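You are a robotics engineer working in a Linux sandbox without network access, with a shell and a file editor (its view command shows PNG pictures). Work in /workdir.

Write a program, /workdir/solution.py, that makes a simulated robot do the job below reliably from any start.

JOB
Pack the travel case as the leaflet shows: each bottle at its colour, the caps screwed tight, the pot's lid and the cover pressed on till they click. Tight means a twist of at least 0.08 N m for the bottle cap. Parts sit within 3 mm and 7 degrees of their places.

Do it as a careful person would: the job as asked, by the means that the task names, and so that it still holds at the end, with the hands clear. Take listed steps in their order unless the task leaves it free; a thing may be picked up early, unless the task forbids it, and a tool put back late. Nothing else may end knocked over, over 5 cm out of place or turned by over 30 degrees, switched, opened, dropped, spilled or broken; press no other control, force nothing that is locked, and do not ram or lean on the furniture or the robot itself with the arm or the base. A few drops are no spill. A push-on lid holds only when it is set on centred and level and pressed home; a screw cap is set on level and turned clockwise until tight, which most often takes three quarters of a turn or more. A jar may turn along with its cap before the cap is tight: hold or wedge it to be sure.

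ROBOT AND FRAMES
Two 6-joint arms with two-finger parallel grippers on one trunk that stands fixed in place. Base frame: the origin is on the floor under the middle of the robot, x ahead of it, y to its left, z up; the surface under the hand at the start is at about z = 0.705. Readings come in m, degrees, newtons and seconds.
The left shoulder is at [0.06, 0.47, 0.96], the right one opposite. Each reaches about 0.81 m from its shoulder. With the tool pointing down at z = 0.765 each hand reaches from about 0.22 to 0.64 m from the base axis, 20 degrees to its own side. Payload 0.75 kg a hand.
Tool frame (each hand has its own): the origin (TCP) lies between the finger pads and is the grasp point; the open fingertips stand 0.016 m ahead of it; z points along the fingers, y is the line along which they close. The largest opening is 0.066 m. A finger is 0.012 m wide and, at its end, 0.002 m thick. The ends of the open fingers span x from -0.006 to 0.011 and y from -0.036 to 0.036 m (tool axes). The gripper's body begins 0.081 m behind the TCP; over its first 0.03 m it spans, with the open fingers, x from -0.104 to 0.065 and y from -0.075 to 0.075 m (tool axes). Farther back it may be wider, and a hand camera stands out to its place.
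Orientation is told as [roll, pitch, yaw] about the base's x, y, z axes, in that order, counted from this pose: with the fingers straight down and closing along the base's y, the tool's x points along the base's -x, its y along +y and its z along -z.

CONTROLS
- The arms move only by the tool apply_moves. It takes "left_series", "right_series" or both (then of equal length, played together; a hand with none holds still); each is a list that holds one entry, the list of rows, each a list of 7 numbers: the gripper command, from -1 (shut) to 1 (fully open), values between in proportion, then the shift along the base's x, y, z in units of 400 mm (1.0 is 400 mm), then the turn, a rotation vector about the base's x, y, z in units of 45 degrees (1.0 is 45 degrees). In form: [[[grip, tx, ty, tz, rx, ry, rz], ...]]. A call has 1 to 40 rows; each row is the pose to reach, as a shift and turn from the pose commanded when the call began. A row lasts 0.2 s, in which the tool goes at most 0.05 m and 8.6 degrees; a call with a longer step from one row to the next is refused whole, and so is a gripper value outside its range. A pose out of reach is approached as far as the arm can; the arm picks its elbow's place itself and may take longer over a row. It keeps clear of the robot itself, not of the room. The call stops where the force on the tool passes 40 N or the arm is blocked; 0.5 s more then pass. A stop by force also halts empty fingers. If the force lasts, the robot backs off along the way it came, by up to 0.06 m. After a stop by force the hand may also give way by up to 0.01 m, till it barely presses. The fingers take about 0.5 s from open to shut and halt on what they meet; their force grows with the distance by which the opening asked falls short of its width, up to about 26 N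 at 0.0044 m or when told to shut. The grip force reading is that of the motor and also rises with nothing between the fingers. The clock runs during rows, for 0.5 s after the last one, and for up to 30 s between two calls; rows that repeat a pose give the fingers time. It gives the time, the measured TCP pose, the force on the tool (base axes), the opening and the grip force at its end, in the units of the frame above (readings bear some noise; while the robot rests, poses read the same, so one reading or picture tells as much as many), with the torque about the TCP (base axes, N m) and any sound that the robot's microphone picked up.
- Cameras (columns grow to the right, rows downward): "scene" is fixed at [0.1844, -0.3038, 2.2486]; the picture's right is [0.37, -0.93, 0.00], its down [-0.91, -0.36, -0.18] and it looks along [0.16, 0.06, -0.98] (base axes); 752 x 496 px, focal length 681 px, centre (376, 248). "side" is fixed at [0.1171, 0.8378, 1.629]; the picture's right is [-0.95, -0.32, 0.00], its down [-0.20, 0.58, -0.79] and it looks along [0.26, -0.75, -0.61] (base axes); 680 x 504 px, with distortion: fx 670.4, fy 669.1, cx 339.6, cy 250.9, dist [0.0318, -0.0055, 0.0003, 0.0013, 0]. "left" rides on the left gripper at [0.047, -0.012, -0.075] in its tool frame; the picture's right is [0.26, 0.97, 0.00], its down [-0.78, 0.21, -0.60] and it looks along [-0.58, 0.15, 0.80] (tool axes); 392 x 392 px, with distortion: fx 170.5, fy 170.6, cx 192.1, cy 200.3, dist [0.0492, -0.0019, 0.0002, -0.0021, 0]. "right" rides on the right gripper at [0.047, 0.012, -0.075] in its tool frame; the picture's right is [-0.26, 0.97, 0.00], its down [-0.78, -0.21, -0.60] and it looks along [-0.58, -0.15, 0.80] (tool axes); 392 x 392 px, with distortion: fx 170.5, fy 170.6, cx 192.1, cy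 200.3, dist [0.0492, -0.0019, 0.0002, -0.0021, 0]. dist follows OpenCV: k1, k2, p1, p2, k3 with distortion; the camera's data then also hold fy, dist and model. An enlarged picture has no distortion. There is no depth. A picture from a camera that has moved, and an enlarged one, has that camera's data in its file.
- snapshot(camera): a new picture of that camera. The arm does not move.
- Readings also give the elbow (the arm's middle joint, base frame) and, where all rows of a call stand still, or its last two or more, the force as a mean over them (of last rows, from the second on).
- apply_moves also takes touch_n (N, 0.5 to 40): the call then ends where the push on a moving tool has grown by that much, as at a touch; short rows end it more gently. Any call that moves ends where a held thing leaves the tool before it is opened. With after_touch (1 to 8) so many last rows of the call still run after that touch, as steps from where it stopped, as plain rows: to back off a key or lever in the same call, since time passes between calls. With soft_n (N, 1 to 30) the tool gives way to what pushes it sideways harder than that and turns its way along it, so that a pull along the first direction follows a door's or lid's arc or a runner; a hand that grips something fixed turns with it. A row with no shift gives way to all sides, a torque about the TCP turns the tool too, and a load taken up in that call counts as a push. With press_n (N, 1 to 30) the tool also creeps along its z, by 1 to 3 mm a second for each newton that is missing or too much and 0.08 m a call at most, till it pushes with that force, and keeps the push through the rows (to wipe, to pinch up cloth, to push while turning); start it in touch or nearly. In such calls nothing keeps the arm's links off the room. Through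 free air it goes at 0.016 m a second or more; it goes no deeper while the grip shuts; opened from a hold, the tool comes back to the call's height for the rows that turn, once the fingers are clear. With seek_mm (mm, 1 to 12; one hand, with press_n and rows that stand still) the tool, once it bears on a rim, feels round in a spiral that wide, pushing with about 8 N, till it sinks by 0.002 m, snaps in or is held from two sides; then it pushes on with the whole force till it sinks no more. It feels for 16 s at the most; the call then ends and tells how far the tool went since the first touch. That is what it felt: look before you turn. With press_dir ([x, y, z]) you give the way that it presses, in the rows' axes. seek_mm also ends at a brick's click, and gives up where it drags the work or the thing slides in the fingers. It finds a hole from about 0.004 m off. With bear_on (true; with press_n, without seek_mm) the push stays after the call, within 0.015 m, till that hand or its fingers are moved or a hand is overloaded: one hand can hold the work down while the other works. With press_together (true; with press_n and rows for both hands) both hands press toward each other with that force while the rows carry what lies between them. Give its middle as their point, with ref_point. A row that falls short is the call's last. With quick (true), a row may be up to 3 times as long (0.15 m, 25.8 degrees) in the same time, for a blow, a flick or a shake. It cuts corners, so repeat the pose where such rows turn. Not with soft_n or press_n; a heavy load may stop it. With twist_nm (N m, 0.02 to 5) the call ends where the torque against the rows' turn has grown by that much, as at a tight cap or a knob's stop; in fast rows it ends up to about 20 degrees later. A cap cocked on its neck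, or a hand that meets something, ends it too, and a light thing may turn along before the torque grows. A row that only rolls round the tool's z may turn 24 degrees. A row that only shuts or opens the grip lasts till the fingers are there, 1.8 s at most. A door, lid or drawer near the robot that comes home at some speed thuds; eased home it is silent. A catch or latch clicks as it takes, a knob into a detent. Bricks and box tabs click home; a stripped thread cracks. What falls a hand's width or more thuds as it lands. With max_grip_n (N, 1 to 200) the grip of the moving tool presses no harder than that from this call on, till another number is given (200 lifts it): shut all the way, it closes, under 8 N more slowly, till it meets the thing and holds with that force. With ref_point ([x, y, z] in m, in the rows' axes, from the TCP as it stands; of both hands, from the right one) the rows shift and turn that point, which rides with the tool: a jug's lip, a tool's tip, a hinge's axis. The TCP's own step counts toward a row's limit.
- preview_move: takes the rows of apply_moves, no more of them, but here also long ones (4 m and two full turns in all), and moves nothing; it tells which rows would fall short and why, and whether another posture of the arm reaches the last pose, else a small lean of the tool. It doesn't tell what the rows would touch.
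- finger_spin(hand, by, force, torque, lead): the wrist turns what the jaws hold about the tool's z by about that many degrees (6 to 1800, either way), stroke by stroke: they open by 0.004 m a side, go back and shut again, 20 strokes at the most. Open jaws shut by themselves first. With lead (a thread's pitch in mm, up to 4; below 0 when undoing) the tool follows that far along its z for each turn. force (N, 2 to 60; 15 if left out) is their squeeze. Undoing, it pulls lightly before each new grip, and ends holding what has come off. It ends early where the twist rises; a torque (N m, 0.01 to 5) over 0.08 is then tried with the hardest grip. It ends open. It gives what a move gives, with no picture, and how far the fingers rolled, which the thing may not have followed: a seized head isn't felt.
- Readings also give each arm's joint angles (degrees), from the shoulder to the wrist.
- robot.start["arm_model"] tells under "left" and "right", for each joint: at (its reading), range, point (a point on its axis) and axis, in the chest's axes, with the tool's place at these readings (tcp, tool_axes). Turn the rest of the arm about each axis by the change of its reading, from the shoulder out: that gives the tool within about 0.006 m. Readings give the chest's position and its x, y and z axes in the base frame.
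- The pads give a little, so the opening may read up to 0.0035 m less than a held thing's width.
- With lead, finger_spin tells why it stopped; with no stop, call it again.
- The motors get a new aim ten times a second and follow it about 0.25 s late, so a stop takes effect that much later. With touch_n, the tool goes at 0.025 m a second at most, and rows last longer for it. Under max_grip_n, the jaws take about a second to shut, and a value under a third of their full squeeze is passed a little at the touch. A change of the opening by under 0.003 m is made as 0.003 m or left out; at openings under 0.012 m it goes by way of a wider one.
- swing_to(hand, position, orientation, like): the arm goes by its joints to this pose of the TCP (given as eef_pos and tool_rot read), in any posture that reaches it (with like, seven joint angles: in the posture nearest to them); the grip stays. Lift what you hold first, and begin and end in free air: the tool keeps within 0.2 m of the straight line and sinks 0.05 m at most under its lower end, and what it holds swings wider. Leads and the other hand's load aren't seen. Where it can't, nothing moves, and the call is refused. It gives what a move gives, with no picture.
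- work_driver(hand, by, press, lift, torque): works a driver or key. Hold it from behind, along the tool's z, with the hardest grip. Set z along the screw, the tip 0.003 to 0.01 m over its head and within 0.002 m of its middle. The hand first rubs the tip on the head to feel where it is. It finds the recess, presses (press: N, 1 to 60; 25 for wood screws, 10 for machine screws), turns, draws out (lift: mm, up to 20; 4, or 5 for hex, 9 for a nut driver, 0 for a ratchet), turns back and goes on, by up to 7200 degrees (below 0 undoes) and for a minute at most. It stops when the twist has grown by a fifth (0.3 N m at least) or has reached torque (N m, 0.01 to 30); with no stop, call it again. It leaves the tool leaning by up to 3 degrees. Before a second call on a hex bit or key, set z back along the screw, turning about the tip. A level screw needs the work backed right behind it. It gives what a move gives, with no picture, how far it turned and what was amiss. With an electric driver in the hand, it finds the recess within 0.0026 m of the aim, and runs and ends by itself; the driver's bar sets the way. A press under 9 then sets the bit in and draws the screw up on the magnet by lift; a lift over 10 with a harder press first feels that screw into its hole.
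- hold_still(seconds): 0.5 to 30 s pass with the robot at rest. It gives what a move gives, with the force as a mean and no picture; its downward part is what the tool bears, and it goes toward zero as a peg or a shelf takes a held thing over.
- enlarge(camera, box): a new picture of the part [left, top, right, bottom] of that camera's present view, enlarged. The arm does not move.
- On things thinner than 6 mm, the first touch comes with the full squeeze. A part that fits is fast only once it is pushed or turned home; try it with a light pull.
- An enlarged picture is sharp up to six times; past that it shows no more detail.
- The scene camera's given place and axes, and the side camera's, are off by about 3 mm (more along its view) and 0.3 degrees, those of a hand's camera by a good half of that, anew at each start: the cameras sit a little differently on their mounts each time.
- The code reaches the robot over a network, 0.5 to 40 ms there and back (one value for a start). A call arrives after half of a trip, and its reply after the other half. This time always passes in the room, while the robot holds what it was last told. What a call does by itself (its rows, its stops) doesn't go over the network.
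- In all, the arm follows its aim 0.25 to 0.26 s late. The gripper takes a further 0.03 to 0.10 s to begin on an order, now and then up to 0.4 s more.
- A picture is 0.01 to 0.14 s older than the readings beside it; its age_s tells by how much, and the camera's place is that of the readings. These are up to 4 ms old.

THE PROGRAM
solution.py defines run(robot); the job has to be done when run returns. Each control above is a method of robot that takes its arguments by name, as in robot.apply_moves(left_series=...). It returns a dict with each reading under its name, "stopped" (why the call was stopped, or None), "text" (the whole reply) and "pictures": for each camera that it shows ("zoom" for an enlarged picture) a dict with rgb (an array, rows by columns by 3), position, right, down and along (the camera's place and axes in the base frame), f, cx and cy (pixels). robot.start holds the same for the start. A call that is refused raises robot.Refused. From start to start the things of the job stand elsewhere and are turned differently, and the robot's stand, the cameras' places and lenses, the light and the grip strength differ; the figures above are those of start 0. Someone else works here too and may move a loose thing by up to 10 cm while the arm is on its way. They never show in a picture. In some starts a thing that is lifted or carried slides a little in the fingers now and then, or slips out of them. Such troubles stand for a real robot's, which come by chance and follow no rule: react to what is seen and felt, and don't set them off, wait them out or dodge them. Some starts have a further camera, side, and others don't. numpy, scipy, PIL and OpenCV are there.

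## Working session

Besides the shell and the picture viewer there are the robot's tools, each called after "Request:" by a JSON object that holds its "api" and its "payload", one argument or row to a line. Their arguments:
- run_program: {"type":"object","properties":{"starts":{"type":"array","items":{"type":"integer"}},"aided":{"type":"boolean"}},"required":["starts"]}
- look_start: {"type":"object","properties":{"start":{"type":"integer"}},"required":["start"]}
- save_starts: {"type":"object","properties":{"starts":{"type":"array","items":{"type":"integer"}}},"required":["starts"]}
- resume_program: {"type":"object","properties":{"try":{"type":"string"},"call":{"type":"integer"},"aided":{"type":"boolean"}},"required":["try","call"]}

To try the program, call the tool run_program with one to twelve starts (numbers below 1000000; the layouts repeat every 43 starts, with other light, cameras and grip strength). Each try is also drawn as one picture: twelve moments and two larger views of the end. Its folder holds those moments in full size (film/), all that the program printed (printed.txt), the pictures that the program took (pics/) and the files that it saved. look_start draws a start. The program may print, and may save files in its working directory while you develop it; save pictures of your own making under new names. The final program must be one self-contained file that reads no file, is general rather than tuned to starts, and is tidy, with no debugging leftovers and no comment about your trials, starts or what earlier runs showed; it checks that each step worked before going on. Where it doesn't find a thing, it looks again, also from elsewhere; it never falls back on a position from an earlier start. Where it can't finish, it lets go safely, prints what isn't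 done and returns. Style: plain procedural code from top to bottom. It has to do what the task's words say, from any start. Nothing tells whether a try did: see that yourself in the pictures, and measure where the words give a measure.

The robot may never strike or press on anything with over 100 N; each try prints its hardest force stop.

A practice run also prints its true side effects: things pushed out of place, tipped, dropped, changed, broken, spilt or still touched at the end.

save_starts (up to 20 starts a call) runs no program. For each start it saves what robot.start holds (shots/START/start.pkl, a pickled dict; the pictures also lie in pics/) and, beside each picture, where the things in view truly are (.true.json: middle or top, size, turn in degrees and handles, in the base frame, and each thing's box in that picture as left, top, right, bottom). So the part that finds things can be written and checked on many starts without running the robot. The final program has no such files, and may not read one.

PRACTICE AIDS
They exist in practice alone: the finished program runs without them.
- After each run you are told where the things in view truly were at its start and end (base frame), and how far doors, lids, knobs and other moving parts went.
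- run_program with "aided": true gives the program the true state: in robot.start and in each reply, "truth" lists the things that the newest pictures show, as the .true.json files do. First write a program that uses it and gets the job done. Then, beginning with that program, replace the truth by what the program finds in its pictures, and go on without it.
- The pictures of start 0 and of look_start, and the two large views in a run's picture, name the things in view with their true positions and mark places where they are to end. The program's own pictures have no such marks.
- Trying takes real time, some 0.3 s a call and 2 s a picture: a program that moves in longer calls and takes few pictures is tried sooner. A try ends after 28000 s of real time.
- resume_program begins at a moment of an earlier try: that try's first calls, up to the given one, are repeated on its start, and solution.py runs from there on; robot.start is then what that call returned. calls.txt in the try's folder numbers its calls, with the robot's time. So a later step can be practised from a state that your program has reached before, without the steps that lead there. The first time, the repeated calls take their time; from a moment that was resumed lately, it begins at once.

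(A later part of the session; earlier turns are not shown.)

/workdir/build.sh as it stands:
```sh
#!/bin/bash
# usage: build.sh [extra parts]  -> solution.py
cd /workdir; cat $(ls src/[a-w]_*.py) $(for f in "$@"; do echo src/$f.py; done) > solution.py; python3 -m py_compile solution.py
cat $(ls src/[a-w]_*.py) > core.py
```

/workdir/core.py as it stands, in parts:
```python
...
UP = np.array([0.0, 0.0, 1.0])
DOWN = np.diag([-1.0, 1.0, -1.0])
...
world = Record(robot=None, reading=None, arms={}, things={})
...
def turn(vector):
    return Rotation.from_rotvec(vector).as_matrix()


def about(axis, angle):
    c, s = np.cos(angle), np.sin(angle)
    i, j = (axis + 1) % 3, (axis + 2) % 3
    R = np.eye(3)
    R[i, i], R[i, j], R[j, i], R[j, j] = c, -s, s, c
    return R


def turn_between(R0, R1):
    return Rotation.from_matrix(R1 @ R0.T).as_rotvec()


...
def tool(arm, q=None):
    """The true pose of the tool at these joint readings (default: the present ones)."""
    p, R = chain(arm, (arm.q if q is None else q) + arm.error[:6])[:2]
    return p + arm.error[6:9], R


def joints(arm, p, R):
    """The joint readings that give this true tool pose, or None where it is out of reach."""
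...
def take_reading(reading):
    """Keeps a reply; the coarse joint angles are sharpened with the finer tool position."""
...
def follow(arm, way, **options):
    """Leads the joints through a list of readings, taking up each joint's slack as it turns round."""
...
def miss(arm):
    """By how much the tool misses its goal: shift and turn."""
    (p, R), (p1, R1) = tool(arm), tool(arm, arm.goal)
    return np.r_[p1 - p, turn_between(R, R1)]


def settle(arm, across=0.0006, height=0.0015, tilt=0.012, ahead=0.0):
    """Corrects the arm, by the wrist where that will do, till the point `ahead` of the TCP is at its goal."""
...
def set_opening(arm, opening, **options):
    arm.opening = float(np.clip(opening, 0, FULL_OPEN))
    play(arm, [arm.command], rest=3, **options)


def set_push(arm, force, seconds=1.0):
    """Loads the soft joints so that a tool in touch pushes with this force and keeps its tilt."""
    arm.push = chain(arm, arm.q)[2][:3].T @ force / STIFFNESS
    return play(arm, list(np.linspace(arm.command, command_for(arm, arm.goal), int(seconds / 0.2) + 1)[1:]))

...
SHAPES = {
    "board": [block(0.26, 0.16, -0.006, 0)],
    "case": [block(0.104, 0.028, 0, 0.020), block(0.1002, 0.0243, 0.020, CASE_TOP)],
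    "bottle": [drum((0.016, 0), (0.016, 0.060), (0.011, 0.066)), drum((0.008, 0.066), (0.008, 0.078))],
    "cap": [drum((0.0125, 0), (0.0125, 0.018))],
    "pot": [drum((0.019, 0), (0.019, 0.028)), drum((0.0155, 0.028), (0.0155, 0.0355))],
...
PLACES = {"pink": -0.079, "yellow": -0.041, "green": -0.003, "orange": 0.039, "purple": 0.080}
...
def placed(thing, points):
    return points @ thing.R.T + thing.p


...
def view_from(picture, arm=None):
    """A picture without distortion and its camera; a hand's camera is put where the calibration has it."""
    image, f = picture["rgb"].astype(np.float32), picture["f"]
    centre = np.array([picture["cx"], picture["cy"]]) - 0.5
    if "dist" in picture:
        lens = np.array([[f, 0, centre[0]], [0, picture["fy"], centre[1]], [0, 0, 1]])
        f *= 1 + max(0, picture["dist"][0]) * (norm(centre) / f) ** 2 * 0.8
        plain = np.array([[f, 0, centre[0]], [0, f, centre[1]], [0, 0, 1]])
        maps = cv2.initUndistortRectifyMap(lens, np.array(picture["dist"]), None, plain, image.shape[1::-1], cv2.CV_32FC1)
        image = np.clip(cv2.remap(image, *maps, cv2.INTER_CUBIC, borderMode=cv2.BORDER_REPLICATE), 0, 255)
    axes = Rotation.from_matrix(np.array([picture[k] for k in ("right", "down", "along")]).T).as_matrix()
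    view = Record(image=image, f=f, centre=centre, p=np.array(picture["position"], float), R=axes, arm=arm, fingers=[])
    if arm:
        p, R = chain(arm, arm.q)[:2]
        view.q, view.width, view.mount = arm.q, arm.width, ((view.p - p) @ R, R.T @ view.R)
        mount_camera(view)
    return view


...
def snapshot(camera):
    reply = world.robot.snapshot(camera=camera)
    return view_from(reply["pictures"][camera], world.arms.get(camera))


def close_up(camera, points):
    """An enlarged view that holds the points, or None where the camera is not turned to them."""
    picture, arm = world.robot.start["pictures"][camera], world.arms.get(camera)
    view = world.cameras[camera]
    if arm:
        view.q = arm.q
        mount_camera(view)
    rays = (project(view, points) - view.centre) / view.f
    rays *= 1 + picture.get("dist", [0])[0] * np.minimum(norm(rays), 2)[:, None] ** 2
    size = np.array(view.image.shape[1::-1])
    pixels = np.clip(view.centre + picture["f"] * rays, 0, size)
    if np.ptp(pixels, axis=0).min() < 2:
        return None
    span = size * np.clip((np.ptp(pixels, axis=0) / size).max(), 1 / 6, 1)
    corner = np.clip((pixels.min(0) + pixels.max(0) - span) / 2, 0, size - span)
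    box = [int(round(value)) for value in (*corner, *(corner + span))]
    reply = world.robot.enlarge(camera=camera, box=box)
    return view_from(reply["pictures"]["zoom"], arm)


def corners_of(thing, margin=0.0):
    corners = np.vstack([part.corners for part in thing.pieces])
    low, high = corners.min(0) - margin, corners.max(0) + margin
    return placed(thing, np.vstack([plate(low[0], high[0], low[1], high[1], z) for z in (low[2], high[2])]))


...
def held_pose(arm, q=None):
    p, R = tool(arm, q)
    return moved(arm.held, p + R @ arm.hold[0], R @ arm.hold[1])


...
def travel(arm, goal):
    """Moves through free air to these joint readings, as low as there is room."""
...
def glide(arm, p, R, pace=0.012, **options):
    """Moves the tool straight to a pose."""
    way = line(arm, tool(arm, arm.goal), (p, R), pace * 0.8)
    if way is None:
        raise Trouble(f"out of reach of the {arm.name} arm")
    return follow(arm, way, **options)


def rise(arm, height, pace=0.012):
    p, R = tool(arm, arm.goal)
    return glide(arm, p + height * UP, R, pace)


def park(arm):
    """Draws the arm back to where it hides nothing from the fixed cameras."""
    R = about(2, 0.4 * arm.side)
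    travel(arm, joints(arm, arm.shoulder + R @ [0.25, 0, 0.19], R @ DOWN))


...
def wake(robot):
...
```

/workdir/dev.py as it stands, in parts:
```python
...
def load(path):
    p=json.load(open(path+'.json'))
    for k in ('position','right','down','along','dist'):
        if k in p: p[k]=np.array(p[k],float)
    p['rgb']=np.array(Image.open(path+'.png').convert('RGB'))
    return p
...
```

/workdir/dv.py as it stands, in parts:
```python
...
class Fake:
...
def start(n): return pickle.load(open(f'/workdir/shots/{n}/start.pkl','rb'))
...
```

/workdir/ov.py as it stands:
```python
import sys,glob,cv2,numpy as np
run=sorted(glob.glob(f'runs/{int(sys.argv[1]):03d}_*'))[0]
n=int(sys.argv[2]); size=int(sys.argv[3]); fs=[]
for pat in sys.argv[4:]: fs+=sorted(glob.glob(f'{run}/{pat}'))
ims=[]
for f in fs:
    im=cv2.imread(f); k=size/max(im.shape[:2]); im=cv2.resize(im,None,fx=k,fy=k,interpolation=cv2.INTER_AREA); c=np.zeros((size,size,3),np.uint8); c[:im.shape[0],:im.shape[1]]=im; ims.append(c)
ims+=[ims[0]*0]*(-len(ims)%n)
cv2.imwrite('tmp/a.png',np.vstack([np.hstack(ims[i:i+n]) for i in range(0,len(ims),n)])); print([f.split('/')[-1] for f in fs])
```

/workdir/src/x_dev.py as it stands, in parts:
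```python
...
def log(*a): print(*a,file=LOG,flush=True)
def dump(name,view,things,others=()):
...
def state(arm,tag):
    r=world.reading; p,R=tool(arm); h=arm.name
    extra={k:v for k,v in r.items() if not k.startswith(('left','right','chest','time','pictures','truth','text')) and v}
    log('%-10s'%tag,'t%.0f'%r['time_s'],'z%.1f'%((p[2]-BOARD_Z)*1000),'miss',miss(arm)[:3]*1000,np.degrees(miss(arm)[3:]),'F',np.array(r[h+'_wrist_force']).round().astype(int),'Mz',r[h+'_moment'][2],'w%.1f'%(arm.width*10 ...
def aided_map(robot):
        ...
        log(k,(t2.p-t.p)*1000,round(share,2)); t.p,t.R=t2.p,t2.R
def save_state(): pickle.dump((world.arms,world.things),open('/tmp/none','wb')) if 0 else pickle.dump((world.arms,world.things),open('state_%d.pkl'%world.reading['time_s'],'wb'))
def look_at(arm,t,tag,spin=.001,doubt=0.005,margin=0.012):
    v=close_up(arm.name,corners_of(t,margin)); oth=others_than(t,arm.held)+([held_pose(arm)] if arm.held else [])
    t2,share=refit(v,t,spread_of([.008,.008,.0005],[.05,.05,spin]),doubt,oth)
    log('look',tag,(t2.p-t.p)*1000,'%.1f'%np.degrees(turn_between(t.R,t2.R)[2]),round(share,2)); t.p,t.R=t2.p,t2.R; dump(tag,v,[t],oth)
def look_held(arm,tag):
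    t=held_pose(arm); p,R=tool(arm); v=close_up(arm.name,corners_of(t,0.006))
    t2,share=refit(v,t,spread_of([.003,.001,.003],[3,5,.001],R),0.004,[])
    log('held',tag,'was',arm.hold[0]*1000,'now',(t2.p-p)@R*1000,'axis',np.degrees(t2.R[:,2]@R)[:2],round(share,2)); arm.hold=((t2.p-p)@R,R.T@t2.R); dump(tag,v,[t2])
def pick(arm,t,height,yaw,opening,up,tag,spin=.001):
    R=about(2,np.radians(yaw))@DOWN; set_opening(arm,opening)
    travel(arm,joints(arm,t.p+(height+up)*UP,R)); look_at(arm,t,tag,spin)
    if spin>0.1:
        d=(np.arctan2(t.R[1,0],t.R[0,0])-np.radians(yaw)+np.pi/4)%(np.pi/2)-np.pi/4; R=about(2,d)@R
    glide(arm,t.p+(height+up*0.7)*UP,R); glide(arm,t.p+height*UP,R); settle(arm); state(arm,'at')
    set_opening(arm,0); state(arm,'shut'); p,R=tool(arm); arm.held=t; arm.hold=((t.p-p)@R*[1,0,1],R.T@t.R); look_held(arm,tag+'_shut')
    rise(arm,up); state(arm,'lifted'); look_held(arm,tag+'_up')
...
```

View /workdir/tmp/a.png

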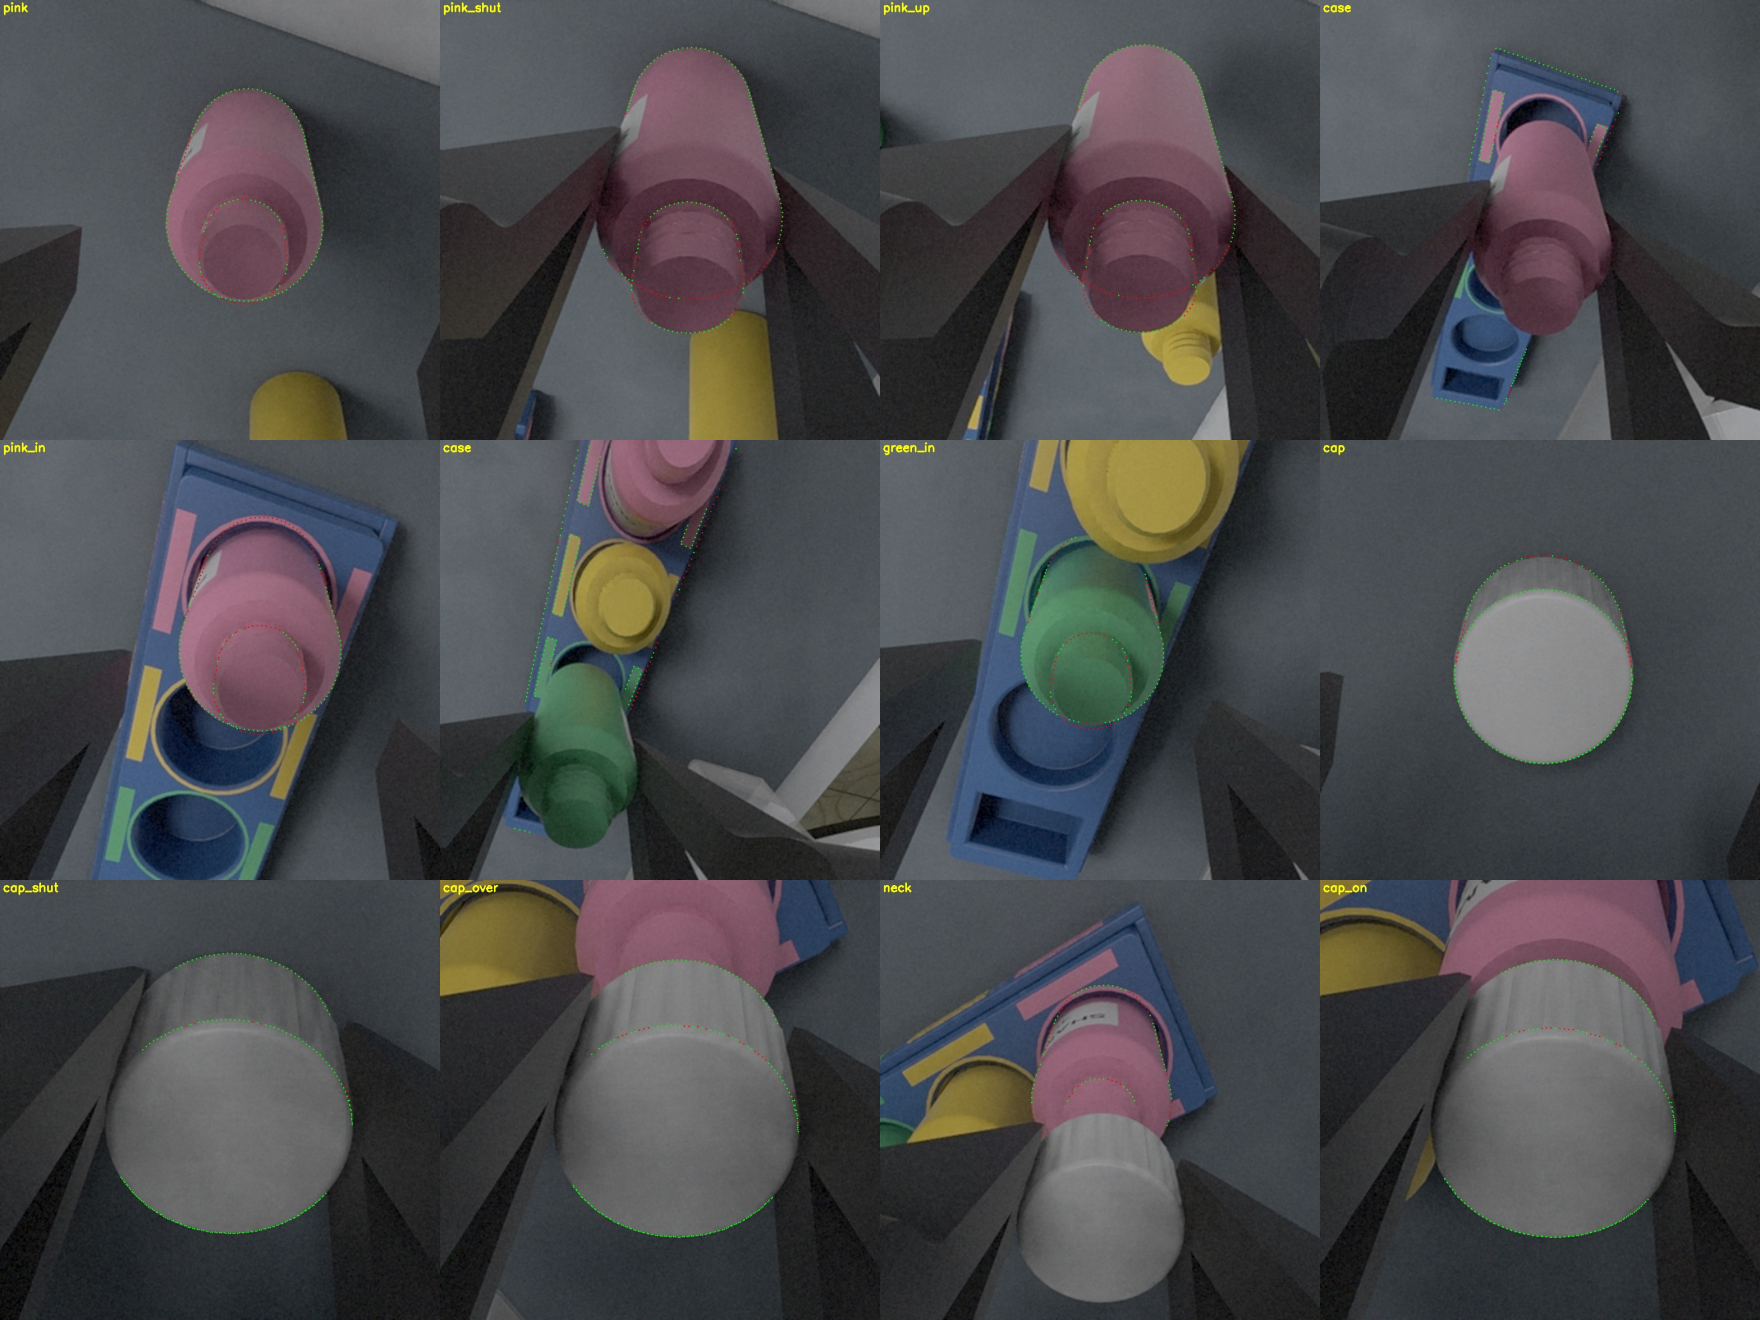

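```bash
cd /workdir; python3 - <<'E'
s=open('src/c_vision.py').read()
s=s.replace('''    view = Record(image=image, f=f, centre=centre, p=np.array(picture["position"], float), R=axes, arm=arm, fingers=[])
''','''    view = Record(image=image, f=f, centre=centre, p=np.array(picture["position"], float), R=axes, arm=arm, fingers=[],
                  lens=(picture["f"], picture.get("dist", [0])[0]))
''')
s=s.replace('''    picture, arm = world.robot.start["pictures"][camera], world.arms.get(camera)
    view = world.cameras[camera]
''','''    view, arm = world.cameras[camera], world.arms.get(camera)
''')
s=s.replace('''picture.get("dist", [0])[0] * np.minimum''','''view.lens[1] * np.minimum''').replace('''view.centre + picture["f"] * rays''','''view.centre + view.lens[0] * rays''')
open('src/c_vision.py','w').write(s)
s=open('src/x_dev.py').read()
a=s.index('def save_state'); b=s.index('def look_at')
s=s[:a]+'''class Counted:
    def __init__(s,robot,n=0): s.r,s.n,s.start,s.Refused=robot,n,robot.start,robot.Refused
    def __getattr__(s,k):
        f=getattr(s.r,k)
        def g(**kw):
            s.n+=1; return f(**kw)
        return g
def save_state(tag=''):
    pickle.dump({k:v for k,v in vars(world).items() if k!='robot'},open('state_%d.pkl'%world.robot.n,'wb')); log('STATE',tag,world.robot.n)
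def restore(robot,run,n):
    import glob
    d=pickle.load(open(glob.glob('/workdir/runs/%03d_*/state_%d.pkl'%(run,n))[0],'rb'))
    vars(world).update(d); world.robot=Counted(robot,n); take_reading(robot.start)
    for t in world.things.values(): t.pieces=SHAPES[t.kind]
'''+s[b:]
open('src/x_dev.py','w').write(s)
import core,pickle,importlib
E
./build.sh; python3 - <<'E'
from dv import *
wake(Fake(start(5))); cams=world.cameras
arms,things=pickle.load(open('runs/015_start5/state_170.pkl','rb'))
for n in ('left','right'): cams[n].arm=arms[n]
pickle.dump(dict(arms=arms,things=things,cameras=cams,reading=None),open('runs/015_start5/state_146.pkl','wb'))
print(np.degrees(arms['left'].q))
E
cat > src/x_exp5.py <<'E'
def spin(a,deg,step,tag):
    for k in range(int(abs(deg)/step)):
        q=a.goal+[0,0,0,0,0,np.sign(deg)*np.radians(step)]
        if abs(q[5])>np.radians(168): break
        follow(a,[q]); state(a,'%s%d'%(tag,np.degrees(a.q[5])))
def run(robot):
    restore(robot,15,146); L=a=world.arms['left']; T=world.things
    log(np.degrees(a.q))
    spin(a,360,20,'t'); dump('a',snapshot('left'),[])
    for k in range(2):
        p,R=tool(a); g=tool(a,a.goal); glide(a,g[0]*[1,1,0]+[0,0,p[2]+0.002],g[1],0.004); state(a,'eased')
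        set_opening(a,0.033); state(a,'open'); q=a.goal.copy(); q[5]=np.radians(-160); follow(a,[q]); settle(a); state(a,'back'); dump('b',snapshot('left'),[])
        set_opening(a,0); state(a,'shut'); rise(a,-0.012,0.004); state(a,'pressed')
        spin(a,320,20,'t'); dump('c',snapshot('left'),[]); save_state()
        break
E
./build.sh x_dev x_exp5
```

```text
[-42.12  39.15  80.41  -3.21  62.39   1.1 ]
```

Request:
{"api": "resume_program", "payload": {
  "try": "015_start5",
  "call": 146
}}

```text
start 5: the program ran to its end; ended at 218 s after 40 calls; force stops 0; side effects: tc cap2 is still touched; picture: runs/016_start5/film.png
truly, at the start (base frame, m): travel case middle [0.409, 0.054, 0.726], turned -92.0 degrees; pink travel bottle middle [0.472, 0.282, 0.75], turned -65.0 degrees; yellow travel bottle middle [0.509, 0.203, 0.75], turned 26.0 degrees; green travel bottle middle [0.364, 0.224, 0.75], turned 73.0 degrees; travel cream pot middle [0.268, 0.024, 0.729], turned -130.0 degrees; guest soap middle [0.346, -0.175, 0.739], turned -120.0 degrees; bottle cap middle [0.273, 0.078, 0.72], turned 1.0 degrees; bottle cap middle [0.298, 0.202, 0.72], turned 61.0 degrees; bottle cap middle [0.273, 0.26, 0.72], turned 27.0 degrees; pot lid middle [0.267, -0.145, 0.717], turned 42.0 degrees; clear case cover middle [0.517, -0.085, 0.759], turned -92.0 degrees; travel kit board middle [0.404, 0.055, 0.708], turned -92.0 degrees; travel case leaflet middle [0.392, -0.458, 0.838], turned -110.0 degrees
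truly, at the end (base frame, m): travel case middle [0.411, 0.052, 0.726], turned -93.0 degrees; pink travel bottle middle [0.416, 0.13, 0.756], turned -76.0 degrees; yellow travel bottle middle [0.414, 0.092, 0.756], turned 25.0 degrees; green travel bottle middle [0.412, 0.054, 0.756], turned 72.0 degrees; travel cream pot middle [0.268, 0.024, 0.729], turned -130.0 degrees; guest soap middle [0.346, -0.175, 0.739], turned -120.0 degrees; bottle cap middle [0.273, 0.078, 0.72], turned 1.0 degrees; bottle cap middle [0.416, 0.13, 0.794], turned -62.0 degrees; bottle cap middle [0.273, 0.26, 0.72], turned 27.0 degrees; pot lid middle [0.267, -0.145, 0.717], turned 42.0 degrees; clear case cover middle [0.517, -0.085, 0.759], turned -92.0 degrees; travel kit board middle [0.404, 0.055, 0.708], turned -92.0 degrees; travel case leaflet middle [0.392, -0.458, 0.838], turned -110.0 degrees; cotton wipe middle [0.69, -0.183, 0.707], its own corners [[0.649, -0.233, 0.706], [0.714, -0.24, 0.708], [0.73, -0.133, 0.706], [0.665, -0.126, 0.707]], 100% lying open
```

```bash
cd /workdir; cat runs/016_start5/log.txt
```

```text
[-42.1  39.2  80.4  -3.2  62.4   1.1]
t20        t172 z96.4 miss [-1.7  1.2 -8.1] [ 0.4  0.4 -0.2] F [-3  3 14] Mz -0.01 w23.1 g33 
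t40        t173 z96.2 miss [-1.7  1.3 -7.9] [ 0.5  0.4 -0.2] F [-5  5 13] Mz 0.04 w23.1 g33 
t60        t174 z96.2 miss [-1.7  1.3 -7.9] [ 0.5  0.4 -0.3] F [-1  2 13] Mz 0.01 w23.1 g33 
t80        t175 z96.0 miss [-1.6  1.4 -7.7] [ 0.5  0.4 -0.3] F [-5  4 13] Mz -0.03 w23.1 g34 
t100       t176 z95.8 miss [-1.5  1.3 -7.5] [ 0.5  0.3 -0.3] F [-5  5 12] Mz 0.03 w23.1 g32 
t120       t177 z95.5 miss [-1.4  1.2 -7.2] [ 0.3  0.4 -0.2] F [-6  5 11] Mz 0.01 w23.1 g33 
t140       t178 z95.3 miss [-1.6  0.9 -7. ] [ 0.4  0.4 -0.3] F [-4  4 11] Mz 0.0 w23.1 g33 
t160       t180 z95.1 miss [-1.7  0.9 -6.8] [ 0.3  0.5 -0.2] F [-4  4 11] Mz -0.01 w23.1 g32 
eased      t181 z95.7 miss [-1.2  0.7  1.4] [ 0.2  0.4 -0. ] F [ 2 -1 -5] Mz -0.04 w23.1 g33 
open       t182 z96.9 miss [-1.   0.7  0.2] [0.1 0.3 0. ] F [ 0  0 -5] Mz 0.0 w33.3 g0 
back       t198 z96.8 miss [0.3 0.5 0.3] [-0.2  0.1 -0.1] F [-4  4  0] Mz -0.01 w33.3 g0 
shut       t199 z96.8 miss [0.4 0.5 0.3] [-0.2  0.1 -0.1] F [-4  4 -1] Mz -0.06 w23.9 g33 
pressed    t200 z96.4 miss [ -1.4   1.1 -11.3] [ 0.4  0.5 -0.1] F [-2  3 18] Mz 0.07 w23.7 g34 
t-140      t202 z96.2 miss [ -1.6   1.1 -11.1] [ 0.3  0.4 -0.3] F [-6  6 14] Mz 0.04 w23.7 g33 
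t-120      t203 z96.0 miss [ -1.7   1.  -10.9] [ 0.3  0.4 -0.3] F [-6  7 14] Mz 0.05 w23.7 g33 
t-100      t204 z95.8 miss [ -2.    1.3 -10.7] [ 0.3  0.6 -0.1] F [-4  4 12] Mz 0.06 w23.7 g33 
t-80       t205 z95.6 miss [ -2.1   1.3 -10.5] [ 0.4  0.5 -0.2] F [-6  6 14] Mz 0.04 w23.7 g33 
t-60       t206 z95.4 miss [ -2.1   1.2 -10.3] [ 0.4  0.5 -0.2] F [-3  3 13] Mz 0.03 w23.7 g33 
t-40       t207 z95.3 miss [ -2.1   1.2 -10.2] [ 0.4  0.5 -0.2] F [-2  4 12] Mz 0.04 w23.7 g34 
t-20       t208 z95.2 miss [ -2.    1.4 -10.1] [ 0.4  0.5 -0.1] F [-4  5 12] Mz 0.04 w23.7 g33 
t0         t209 z95.0 miss [-2.   1.5 -9.9] [0.3 0.4 0. ] F [-1  2 12] Mz 0.05 w23.7 g33 
t19        t210 z94.9 miss [-2.1  1.4 -9.8] [ 0.3  0.4 -0.3] F [-2  3 12] Mz 0.04 w23.7 g33 
t39        t212 z94.7 miss [-2.2  1.8 -9.6] [ 0.5  0.4 -0.2] F [-5  4 11] Mz 0.06 w23.7 g34 
t59        t213 z94.5 miss [-2.   1.6 -9.4] [ 0.3  0.5 -0.1] F [-4  4 11] Mz 0.0 w23.7 g33 
t79        t214 z94.3 miss [-1.8  1.7 -9.2] [ 0.3  0.4 -0.3] F [-2  2 12] Mz 0.03 w23.7 g33 
t99        t215 z94.0 miss [-1.6  2.1 -8.9] [ 0.3  0.5 -0. ] F [-3  2 12] Mz 0.05 w23.7 g33 
t119       t216 z93.9 miss [-1.5  1.8 -8.8] [ 0.3  0.4 -0.2] F [-6  6 10] Mz 0.1 w23.7 g33 
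t139       t217 z93.8 miss [-1.5  1.6 -8.7] [0.1 0.5 0. ] F [-6  6 11] Mz 0.07 w23.7 g33 
t159       t218 z93.4 miss [-1.7  1.5 -8.3] [0.3 0.5 0. ] F [ 0  0 12] Mz 0.0 w23.7 g33 
STATE  186
```

```bash
cd /workdir; cat > src/x_exp5.py <<'E'
def spin(a,deg,step,tag):
    for k in range(int(abs(deg)/step)):
        q=a.goal+[0,0,0,0,0,np.sign(deg)*np.radians(step)]
        if abs(q[5])>np.radians(168): break
        follow(a,[q]); state(a,'%s%d'%(tag,np.degrees(a.q[5])))
        if abs(world.reading['left_moment'][2])>0.35 or abs(a.q[5]-a.goal[5])>0.05: break
def run(robot):
    restore(robot,16,186); L=a=world.arms['left']; T=world.things
    log(np.degrees(a.q))
    for k in range(2):
        p,R=tool(a); g=tool(a,a.goal); glide(a,g[0]*[1,1,0]+[0,0,p[2]],g[1],0.004); state(a,'eased')
        set_opening(a,0.033); state(a,'open'); q=a.goal.copy(); q[5]=np.radians(-160); follow(a,[q]); settle(a); state(a,'back'); dump('b',snapshot('left'),[])
        set_opening(a,0); state(a,'shut'); rise(a,-0.012,0.004); state(a,'pressed')
        spin(a,320,10,'t'); dump('c',snapshot('left'),[]); save_state()
        break
E
./build.sh x_dev x_exp5
```

```text
(no output)
```

Request:
{"api": "resume_program", "payload": {
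  "try": "016_start5",
  "call": 186
}}

```text
start 5: the program ran to its end; ended at 271 s after 50 calls; force stops 0; side effects: tc cap2 is still touched; picture: runs/017_start5/film.png
truly, at the start (base frame, m): travel case middle [0.409, 0.054, 0.726], turned -92.0 degrees; pink travel bottle middle [0.472, 0.282, 0.75], turned -65.0 degrees; yellow travel bottle middle [0.509, 0.203, 0.75], turned 26.0 degrees; green travel bottle middle [0.364, 0.224, 0.75], turned 73.0 degrees; travel cream pot middle [0.268, 0.024, 0.729], turned -130.0 degrees; guest soap middle [0.346, -0.175, 0.739], turned -120.0 degrees; bottle cap middle [0.273, 0.078, 0.72], turned 1.0 degrees; bottle cap middle [0.298, 0.202, 0.72], turned 61.0 degrees; bottle cap middle [0.273, 0.26, 0.72], turned 27.0 degrees; pot lid middle [0.267, -0.145, 0.717], turned 42.0 degrees; clear case cover middle [0.517, -0.085, 0.759], turned -92.0 degrees; travel kit board middle [0.404, 0.055, 0.708], turned -92.0 degrees; travel case leaflet middle [0.392, -0.458, 0.838], turned -110.0 degrees
truly, at the end (base frame, m): travel case middle [0.413, 0.049, 0.726], turned -94.0 degrees; pink travel bottle middle [0.419, 0.127, 0.756], turned -160.0 degrees; yellow travel bottle middle [0.416, 0.09, 0.756], turned 25.0 degrees; green travel bottle middle [0.414, 0.052, 0.756], turned 71.0 degrees; travel cream pot middle [0.268, 0.024, 0.729], turned -130.0 degrees; guest soap middle [0.346, -0.175, 0.739], turned -120.0 degrees; bottle cap middle [0.273, 0.078, 0.72], turned 1.0 degrees; bottle cap middle [0.419, 0.127, 0.792], turned -21.0 degrees; bottle cap middle [0.273, 0.26, 0.72], turned 27.0 degrees; pot lid middle [0.267, -0.145, 0.717], turned 42.0 degrees; clear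 case cover middle [0.517, -0.085, 0.759], turned -92.0 degrees; travel kit board middle [0.404, 0.054, 0.708], turned -92.0 degrees; travel case leaflet middle [0.392, -0.458, 0.838], turned -110.0 degrees; cotton wipe middle [0.69, -0.183, 0.707], its own corners [[0.649, -0.233, 0.706], [0.714, -0.24, 0.708], [0.73, -0.133, 0.706], [0.665, -0.126, 0.707]], 100% lying open
```

```bash
cd /workdir; cat runs/017_start5/log.txt
```

```text
[-42.2  39.6  80.3  -3.   62.2 159.9]
eased      t220 z95.1 miss [-0.8  0.9 -1.8] [-0.1  0.1  0.3] F [ 0  1 -5] Mz -0.02 w23.7 g32 
open       t221 z95.5 miss [-0.8  1.1 -2.3] [-0.1  0.1  0.3] F [ 3 -2 -4] Mz -0.03 w33.5 g0 
back       t238 z94.6 miss [-0.2  0.1 -1.3] [0.2 0.3 0. ] F [ 3 -2 -1] Mz -0.05 w33.5 g0 
shut       t240 z94.6 miss [-1.   1.1 -1.3] [ 0.5  0.5 -0. ] F [ 7 -6  0] Mz -0.06 w23.9 g33 
pressed    t241 z94.2 miss [ -2.7   2.7 -13. ] [0.8 0.9 0. ] F [-7 10 20] Mz 0.0 w23.9 g33 
t-150      t242 z94.1 miss [ -3.    3.  -12.8] [ 0.9  1.  -0. ] F [-7  8 20] Mz -0.01 w23.9 g34 
t-140      t243 z94.1 miss [ -3.3   3.7 -12.8] [ 1.1  1.1 -0.3] F [-1  3 19] Mz 0.02 w23.9 g33 
t-130      t244 z93.9 miss [ -3.2   4.  -12.7] [ 1.2  1.1 -0.2] F [-4  4 19] Mz 0.06 w23.9 g33 
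t-120      t245 z93.9 miss [ -3.1   4.2 -12.6] [ 1.2  1.1 -0.2] F [-8  8 18] Mz 0.05 w23.9 g32 
t-110      t246 z93.6 miss [ -3.1   4.3 -12.3] [ 1.2  1.  -0.2] F [-6  4 18] Mz 0.07 w23.9 g33 
t-99       t247 z93.4 miss [ -3.1   4.2 -12.2] [ 1.3  1.  -0.1] F [-2  3 20] Mz 0.06 w23.9 g33 
t-90       t248 z93.1 miss [ -3.3   3.8 -11.9] [ 1.1  1.1 -0.3] F [-8  9 18] Mz 0.05 w23.9 g32 
t-79       t248 z93.1 miss [ -3.6   3.8 -11.8] [ 1.2  1.  -0.1] F [-4  5 19] Mz -0.06 w23.9 g33 
t-70       t250 z92.8 miss [ -3.9   3.6 -11.6] [ 1.1  1.  -0.2] F [-8 10 18] Mz 0.07 w23.9 g33 
t-59       t250 z92.6 miss [ -3.9   3.5 -11.4] [ 1.1  1.  -0.2] F [-2  3 18] Mz 0.07 w23.9 g33 
t-50       t251 z92.4 miss [ -3.7   3.3 -11.1] [ 1.1  1.  -0.2] F [ 1  1 18] Mz -0.01 w23.9 g33 
t-39       t252 z92.3 miss [ -3.9   3.3 -11.1] [1.1 1.  0. ] F [ 0  1 18] Mz -0.01 w23.9 g33 
t-29       t253 z92.2 miss [ -4.    3.3 -11. ] [ 1.1  1.  -0.2] F [ 0  1 18] Mz -0.01 w23.9 g33 
t-20       t254 z92.2 miss [ -4.2   3.4 -10.9] [ 1.2  1.1 -0.3] F [-2  5 16] Mz 0.03 w23.9 g34 
t-9        t255 z92.1 miss [ -4.2   3.5 -10.8] [1.2 1.1 0. ] F [ 0  0 18] Mz 0.0 w23.9 g34 
t0         t256 z91.9 miss [ -4.2   3.7 -10.6] [ 1.2  1.2 -0.2] F [-1  2 16] Mz 0.0 w23.9 g33 
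t9         t257 z91.9 miss [ -4.1   3.7 -10.6] [ 1.1  1.2 -0.4] F [-5  4 14] Mz 0.05 w23.9 g33 
t20        t258 z91.6 miss [ -4.2   4.  -10.3] [1.2 1.3 0.2] F [ 4 -3 19] Mz 0.02 w23.9 g33 
t29        t259 z91.6 miss [ -4.    4.  -10.3] [ 1.2  1.3 -0.5] F [-3  3 16] Mz 0.02 w23.9 g33 
t39        t260 z91.5 miss [ -3.9   4.2 -10.2] [ 1.1  1.3 -0.3] F [-4  7 16] Mz 0.07 w23.9 g34 
t49        t261 z91.4 miss [ -4.    4.3 -10.1] [ 1.1  1.2 -0.3] F [-1  0 16] Mz 0.05 w23.9 g33 
t59        t262 z91.3 miss [ -3.9   4.3 -10. ] [ 1.1  1.2 -0.4] F [-2  3 16] Mz 0.03 w23.9 g33 
t69        t263 z91.2 miss [-3.8  4.3 -9.9] [ 1.1  1.2 -0.3] F [ 0  0 16] Mz 0.0 w23.9 g33 
t79        t264 z91.1 miss [-3.9  4.3 -9.8] [ 1.2  1.2 -0.3] F [ 2 -1 16] Mz 0.06 w23.9 g32 
t89        t264 z91.0 miss [-3.9  4.1 -9.7] [ 1.1  1.2 -0.7] F [-2  2 15] Mz 0.16 w23.9 g33 
t99        t265 z91.1 miss [-3.8  4.1 -9.8] [ 1.1  1.2 -0.6] F [-4  4 14] Mz 0.15 w23.9 g33 
t109       t266 z91.0 miss [-3.8  4.1 -9.7] [ 1.1  1.1 -0.8] F [ 0  1 16] Mz 0.13 w23.9 g33 
t119       t267 z90.9 miss [-3.9  4.1 -9.6] [ 1.1  1.2 -0.5] F [-1  1 16] Mz 0.12 w23.9 g33 
t129       t268 z90.9 miss [-4.   4.  -9.6] [ 1.1  1.2 -0.6] F [-2  3 16] Mz 0.13 w23.9 g33 
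t139       t269 z90.9 miss [-4.1  4.  -9.6] [ 1.1  1.3 -0.7] F [-2  2 15] Mz 0.19 w23.9 g33 
t149       t270 z90.8 miss [-4.2  3.9 -9.5] [ 1.   1.3 -0.7] F [-5  6 14] Mz 0.14 w23.9 g33 
t159       t271 z90.7 miss [-4.5  4.1 -9.4] [ 1.1  1.4 -0.6] F [ 0  2 16] Mz 0.07 w23.9 g32 
STATE  236
```

```bash
cd /workdir
python3 - <<'E'
s=open('/workdir/src/x_dev.py').read()
s=s.replace("extra or '')","extra or '',[l for l in r['text'].split('\\n') if 'click' in l or 'sound' in l or 'heard' in l] or '')")
a=s.index('def pick('); 
s=s[:a]+'''def orient(yaw,lean): return about(2,np.radians(yaw))@about(1,np.radians(lean))@DOWN
def pick(arm,t,height,R,opening,up,tag,spin=.001):
    set_opening(arm,opening); R0=t.R.copy()
    travel(arm,joints(arm,t.p+(height+up)*UP,R)); look_at(arm,t,tag,spin)
    R=about(2,turn_between(R0,t.R)[2])@R
    glide(arm,t.p+(height+up*0.7)*UP,R); glide(arm,t.p+height*UP,R); settle(arm); state(arm,'at')
    set_opening(arm,0); state(arm,'shut'); p,R=tool(arm); arm.held=t; arm.hold=((t.p-p)@R*[1,0,1],R.T@t.R); look_held(arm,tag+'_shut')
    rise(arm,up); state(arm,'lifted'); look_held(arm,tag+'_up')
def tool_for(arm,p,R,exact=None):
    if exact is not None: R=exact@arm.hold[1].T
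    ax=R@arm.hold[1][:,2]; R=turn(np.cross(ax,UP))@R
    return p-R@arm.hold[0],R
def let_go(arm,opening,up):
    t=held_pose(arm); arm.held.p,arm.held.R=t.p,t.R; arm.held=None; set_opening(arm,opening); state(arm,'open'); rise(arm,up)
def seat(colour,z): return placed(world.things['case'],np.array([PLACES[colour],0,z]))
def unload(a):
    p,R=tool(a); g=tool(a,a.goal); a.push=np.zeros(6); glide(a,g[0]*[1,1,0]+[0,0,p[2]],g[1],0.004); state(a,'eased')
'''
open('/workdir/src/x_dev.py','w').write(s)
E
cat > src/x_exp6.py <<'E'
def run(robot):
    restore(robot,17,236); L=a=world.arms['left']; Rr=world.arms['right']; T=world.things
    unload(a); let_go(a,0.033,0.05); park(a)
    v=close_up('scene',corners_of(T['case'],0.01)); a=Rr
    R=orient(-90,15)
    pick(a,T['pot'],0.026,R,0.06,0.07,'pot')
    travel(a,joints(a,*tool_for(a,seat('orange',0.06),R))); look_held(a,'pot_over'); look_at(a,T['case'],'case',1,0.008)
    glide(a,*tool_for(a,seat('orange',0.035),R)); settle(a,ahead=0.02); state(a,'over')
    for z in (0.030,0.026,0.022,0.018,0.014,0.010):
        glide(a,*tool_for(a,seat('orange',z),R),0.004); state(a,'z%d'%(z*1000))
        if miss(a)[2]<-0.005: break
    log('foot',(held_pose(a).p-seat('orange',0))*1000); unload(a); let_go(a,0.05,0.07); look_at(a,T['pot'],'pot_in'); save_state()
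    pick(a,T['lid'],0.018,R,0.06,0.07,'lid'); P=T['pot']
    travel(a,joints(a,*tool_for(a,P.p+0.06*UP,R))); look_held(a,'lid_over'); look_at(a,P,'pot')
    glide(a,*tool_for(a,P.p+0.041*UP,R)); settle(a,ahead=0.015); state(a,'over')
    for z in (0.036,0.032,0.028,0.024):
        glide(a,*tool_for(a,P.p+z*UP,R),0.004); state(a,'z%d'%(z*1000))
        if miss(a)[2]<-0.003: break
    log('foot',(held_pose(a).p-P.p)*1000); save_state()
    for f in (4,8,12,16,20,25):
        set_push(a,-f*UP,0.4); state(a,'push%d'%f)
    look_held(a,'lid_pressed'); log('foot',(held_pose(a).p-P.p)*1000); log(world.reading['text'])
    unload(a); let_go(a,0.05,0.07); look_at(a,T['lid'],'lid_on'); save_state()
E
./build.sh x_dev x_exp6
```

```text
(no output)
```

Request:
{"api": "resume_program", "payload": {
  "try": "017_start5",
  "call": 236
}}

```text
start 5: the program ran to its end; ended at 360 s after 76 calls; force stops 2, the hardest at 42 N; side effects: none; picture: runs/018_start5/film.png
truly, at the start (base frame, m): travel case middle [0.409, 0.054, 0.726], turned -92.0 degrees; pink travel bottle middle [0.472, 0.282, 0.75], turned -65.0 degrees; yellow travel bottle middle [0.509, 0.203, 0.75], turned 26.0 degrees; green travel bottle middle [0.364, 0.224, 0.75], turned 73.0 degrees; travel cream pot middle [0.268, 0.024, 0.729], turned -130.0 degrees; guest soap middle [0.346, -0.175, 0.739], turned -120.0 degrees; bottle cap middle [0.273, 0.078, 0.72], turned 1.0 degrees; bottle cap middle [0.298, 0.202, 0.72], turned 61.0 degrees; bottle cap middle [0.273, 0.26, 0.72], turned 27.0 degrees; pot lid middle [0.267, -0.145, 0.717], turned 42.0 degrees; clear case cover middle [0.517, -0.085, 0.759], turned -92.0 degrees; travel kit board middle [0.404, 0.055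, 0.708], turned -92.0 degrees; travel case leaflet middle [0.392, -0.458, 0.838], turned -110.0 degrees
truly, at the end (base frame, m): travel case middle [0.413, 0.049, 0.726], turned -94.0 degrees; pink travel bottle middle [0.418, 0.129, 0.756], turned -161.0 degrees; yellow travel bottle middle [0.416, 0.09, 0.756], turned 25.0 degrees; green travel bottle middle [0.414, 0.052, 0.756], turned 71.0 degrees; travel cream pot middle [0.41, 0.011, 0.747], turned -132.0 degrees; guest soap middle [0.346, -0.175, 0.739], turned -120.0 degrees; bottle cap middle [0.273, 0.078, 0.72], turned 1.0 degrees; bottle cap middle [0.418, 0.129, 0.792], turned -21.0 degrees; bottle cap middle [0.273, 0.26, 0.72], turned 27.0 degrees; pot lid middle [0.41, 0.011, 0.764], turned 43.0 degrees; clear case cover middle [0.517, -0.085, 0.759], turned -92.0 degrees; travel kit board middle [0.404, 0.054, 0.708], turned -92.0 degrees; cotton wipe middle [0.69, -0.183, 0.707], its own corners [[0.649, -0.233, 0.706], [0.714, -0.24, 0.708], [0.73, -0.133, 0.706], [0.665, -0.126, 0.707]], 100% lying open
```

```bash
cd /workdir; cat runs/018_start5/log.txt; python3 ov.py 18 4 400 'd*'
```

```text
eased      t272 z91.1 miss [-2.9  3.3 -0.6] [0.7 1.  0.2] F [1 0 0] Mz 0.0 w23.9 g32  
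open       t274 z91.8 miss [-1.8  2.2 -1.3] [0.3 0.6 0.2] F [-2  1 -4] Mz 0.03 w32.8 g0  
look pot [-1.4 -0.6  0.1] -0.0 0.38
at         t304 z25.6 miss [0.4 0.4 0.6] [ 0.3 -0.3  0.1] F [-3 -7  3] Mz 0.04 w60.1 g0  
shut       t306 z26.0 miss [ 0.4 -0.6  0.1] [ 0.  -0.4  0.1] F [ 0 -3  1] Mz 0.02 w36.4 g33  
held pot_shut was [-7.3  0.  24.9] now [-7.5  0.3 24.9] axis [19.6 -0.2] 0.52
lifted     t308 z94.9 miss [ 0.3 -0.6  1.2] [ 0.4 -0.3  0.3] F [ 0 -2 -5] Mz -0.06 w36.4 g33  
held pot_up was [-7.5  0.3 24.9] now [-8.1  1.1 24.9] axis [21.3 -0.4] 0.52
held pot_over was [-8.1  1.1 24.9] now [-5.5  1.9 24.5] axis [16.7 -1.1] 0.67
look case [ 2.7 -3.6 -0.4] -0.9 0.85
over       t316 z60.8 miss [-0.5 -0.  -0. ] [-0.1  0.2 -0.2] F [ 7  8 -4] Mz 0.1 w36.4 g33  
z30        t317 z58.1 miss [-0.3 -1.1 -2.3] [-0.3  0.2 -0.2] F [ 0 -1  3] Mz 0.11 w36.4 g33  
z26        t318 z53.0 miss [ 0.4 -0.6 -1.2] [-0.1  0.1 -0.3] F [-6 -6  3] Mz 0.1 w36.4 g33  
z22        t319 z51.8 miss [-0. -1. -4.] [-0.2  0.3 -0.3] F [ -7 -10   6] Mz 0.07 w36.4 g33  
z18        t320 z51.6 miss [-0.3 -1.2 -7.8] [-0.4  0.3 -0.4] F [ -7 -10  11] Mz 0.14 w36.4 g33  
foot [ 0.4  1.4 25.8]
eased      t321 z51.8 miss [-0.3 -0.8 -0.2] [-0.1  0.3 -0. ] F [ 2  3 -5] Mz -0.07 w36.4 g33  
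open       t322 z52.3 miss [-0.2 -1.1 -0.7] [-0.1  0.3 -0. ] F [ 6  6 -4] Mz 0.03 w50.2 g0  
look pot_in [-0.5 -0.2 -0.5] -0.0 0.37
STATE  277
look lid [-1.2  0.5  0.1] -0.0 0.91
at         t336 z17.6 miss [-0.1 -0.5  0. ] [-0.1 -0.1  0.3] F [1 1 4] Mz -0.04 w60.3 g0  
shut       t338 z16.9 miss [-0.1  0.8  0.7] [ 0.1 -0.1  0.2] F [-1 -1  2] Mz -0.14 w36.4 g33  
held lid_shut was [-3.7 -0.  16.9] now [-3.5  1.  15.6] axis [15.2  0.9] 0.77
lifted     t340 z87.2 miss [-1.7  0.8  0.5] [-0.3  0.2  0.7] F [ 0  0 -6] Mz -0.12 w36.4 g33  
held lid_up was [-3.5  1.  15.6] now [-3.3  0.4 16. ] axis [15.3  1.2] 0.85
held lid_over was [-3.3  0.4 16. ] now [-3.7  0.7 15.7] axis [15.6  1. ] 0.89
look pot [0. 0. 0.] 0.0 0.0
over       t344 z82.4 miss [0.1 0.2 1. ] [0.3 0.1 0. ] F [-5 -5  3] Mz 0.04 w36.4 g33  
z36        t345 z77.1 miss [0.2 0.1 1.3] [ 0.3  0.  -0. ] F [-1  0  2] Mz 0.06 w36.4 g33  
z32        t346 z73.6 miss [0.4 0.3 0.8] [0.3 0.  0. ] F [2 3 4] Mz 0.08 w36.4 g33  
z28        t347 z68.0 miss [1.  1.2 2.4] [ 0.5 -0.1 -0.1] F [-5 -6  3] Mz 0.06 w36.4 g33  
z24        t348 z64.7 miss [1.2 0.4 1.6] [ 0.3 -0.1 -0.2] F [-2 -3  3] Mz 0.02 w36.4 g34  
foot [-1.2 -0.5 22.4]
STATE  301
push4      t349 z62.3 miss [0.5 1.1 4. ] [ 0.2 -0.2 -0.2] F [-7 -9 10] Mz -0.01 w36.4 g33  
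push8      t350 z62.0 miss [0.7 0.9 4.3] [ 0.2 -0.4 -0.1] F [ 3  2 18] Mz 0.15 w36.4 g33 {'heard': 'snap'} ['heard: snap']
push12     t351 z61.6 miss [0.8 0.8 4.7] [ 0.1 -0.4 -0.1] F [-5 -6 27] Mz -0.01 w36.4 g33  
push16     t352 z61.5 miss [0.9 0.8 4.8] [ 0.2 -0.4 -0.1] F [-6 -8 35] Mz -0.02 w36.4 g33  
push20     t353 z62.0 miss [0. 0. 0.] [0. 0. 0.] F [1 2 5] Mz 0.03 w36.4 g33 {'stopped': 'stopped in row 2 (right hand): the force on the tool passed its limit at 41 N (the readings are from after the stop); the commanded pose is now the measured one', 'stops so far': '1, the hardest at 41 N', 'stopped in row 2 (right hand)': 'the force on the tool passed its limit at 41 N (the readings are from after the stop); the commanded pose is now the measured one'} 
push25     t355 z61.9 miss [0. 0. 0.] [0. 0. 0.] F [2 2 4] Mz 0.07 w36.4 g33 {'stopped': 'stopped in row 4 (right hand): the force on the tool passed its limit at 42 N (the readings are from after the stop); the commanded pose is now the measured one', 'stops so far': '2, the hardest at 42 N', 'stopped in row 4 (right hand)': 'the force on the tool passed its limit at 42 N (the readings are from after the stop); the commanded pose is now the measured one'} 
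held lid_pressed was [-3.7  0.7 15.7] now [-3.7  0.9 16. ] axis [15.8 -0.1] 0.73
foot [-0.5 -0.4 19.3]
time_s: 354.7
left_eef_pos: [0.2855, 0.561, 1.1512]
left_tool_rot: [-2.0, 0.6, 24.8]
left_wrist_force: [-0.1, 0.3, 1.1]
left_moment: [-0.07, 0.21, 0.01]
left_width: 0.0328
left_grip_force: 0.1
left_joint angles: [-23.6, -19.0, 0.0, 92.0, 2.1, 107.6, 1.8]
left_elbow: [0.0218, 0.4529, 1.263]
right_eef_pos: [0.4109, 0.0089, 0.7757]
right_tool_rot: [-0.5, 16.6, -89.7]
right_wrist_force: [1.5, 2.0, 4.0]
right_moment: [-0.29, 0.08, 0.07]
right_width: 0.0364
right_grip_force: 32.6
right_joint angles: [50.1, 53.6, 0.0, 60.7, 13.7, 54.0, 132.7]
right_elbow: [0.238, -0.2579, 1.0899]
right joints allow a turn about the tool's z of: [40.0, -300.0]
chest position: [-0.0002, -0.0002, 0.9601]
chest axes: [[1.0, 0.0, 0.0001], [0.0, 1.0, 0.0001], [-0.0001, -0.0001, 1.0]]
stops so far: 2, the hardest at 42 N
stopped in row 4 (right hand): the force on the tool passed its limit at 42 N (the readings are from after the stop); the commanded pose is now the measured one
eased      t356 z62.0 miss [ 0.  -0.1 -0.1] [-0.  0. -0.] F [2 2 4] Mz 0.05 w36.4 g33 {'stops so far': '2, the hardest at 42 N'} 
open       t358 z61.9 miss [ 0.2 -0.5 -0. ] [-0.2 -0.1  0. ] F [3 4 0] Mz 0.07 w50.4 g0 {'stops so far': '2, the hardest at 42 N'} 
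look lid_on [ 0.6 -0.1  0.5] 0.0 0.99
STATE  312
['d01_pot.jpg', 'd02_pot_shut.jpg', 'd03_pot_up.jpg', 'd04_pot_over.jpg', 'd05_case.jpg', 'd06_pot_in.jpg', 'd07_lid.jpg', 'd08_lid_shut.jpg', 'd09_lid_up.jpg', 'd10_lid_over.jpg', 'd11_pot.jpg', 'd12_lid_pressed.jpg', 'd13_lid_on.jpg']
```

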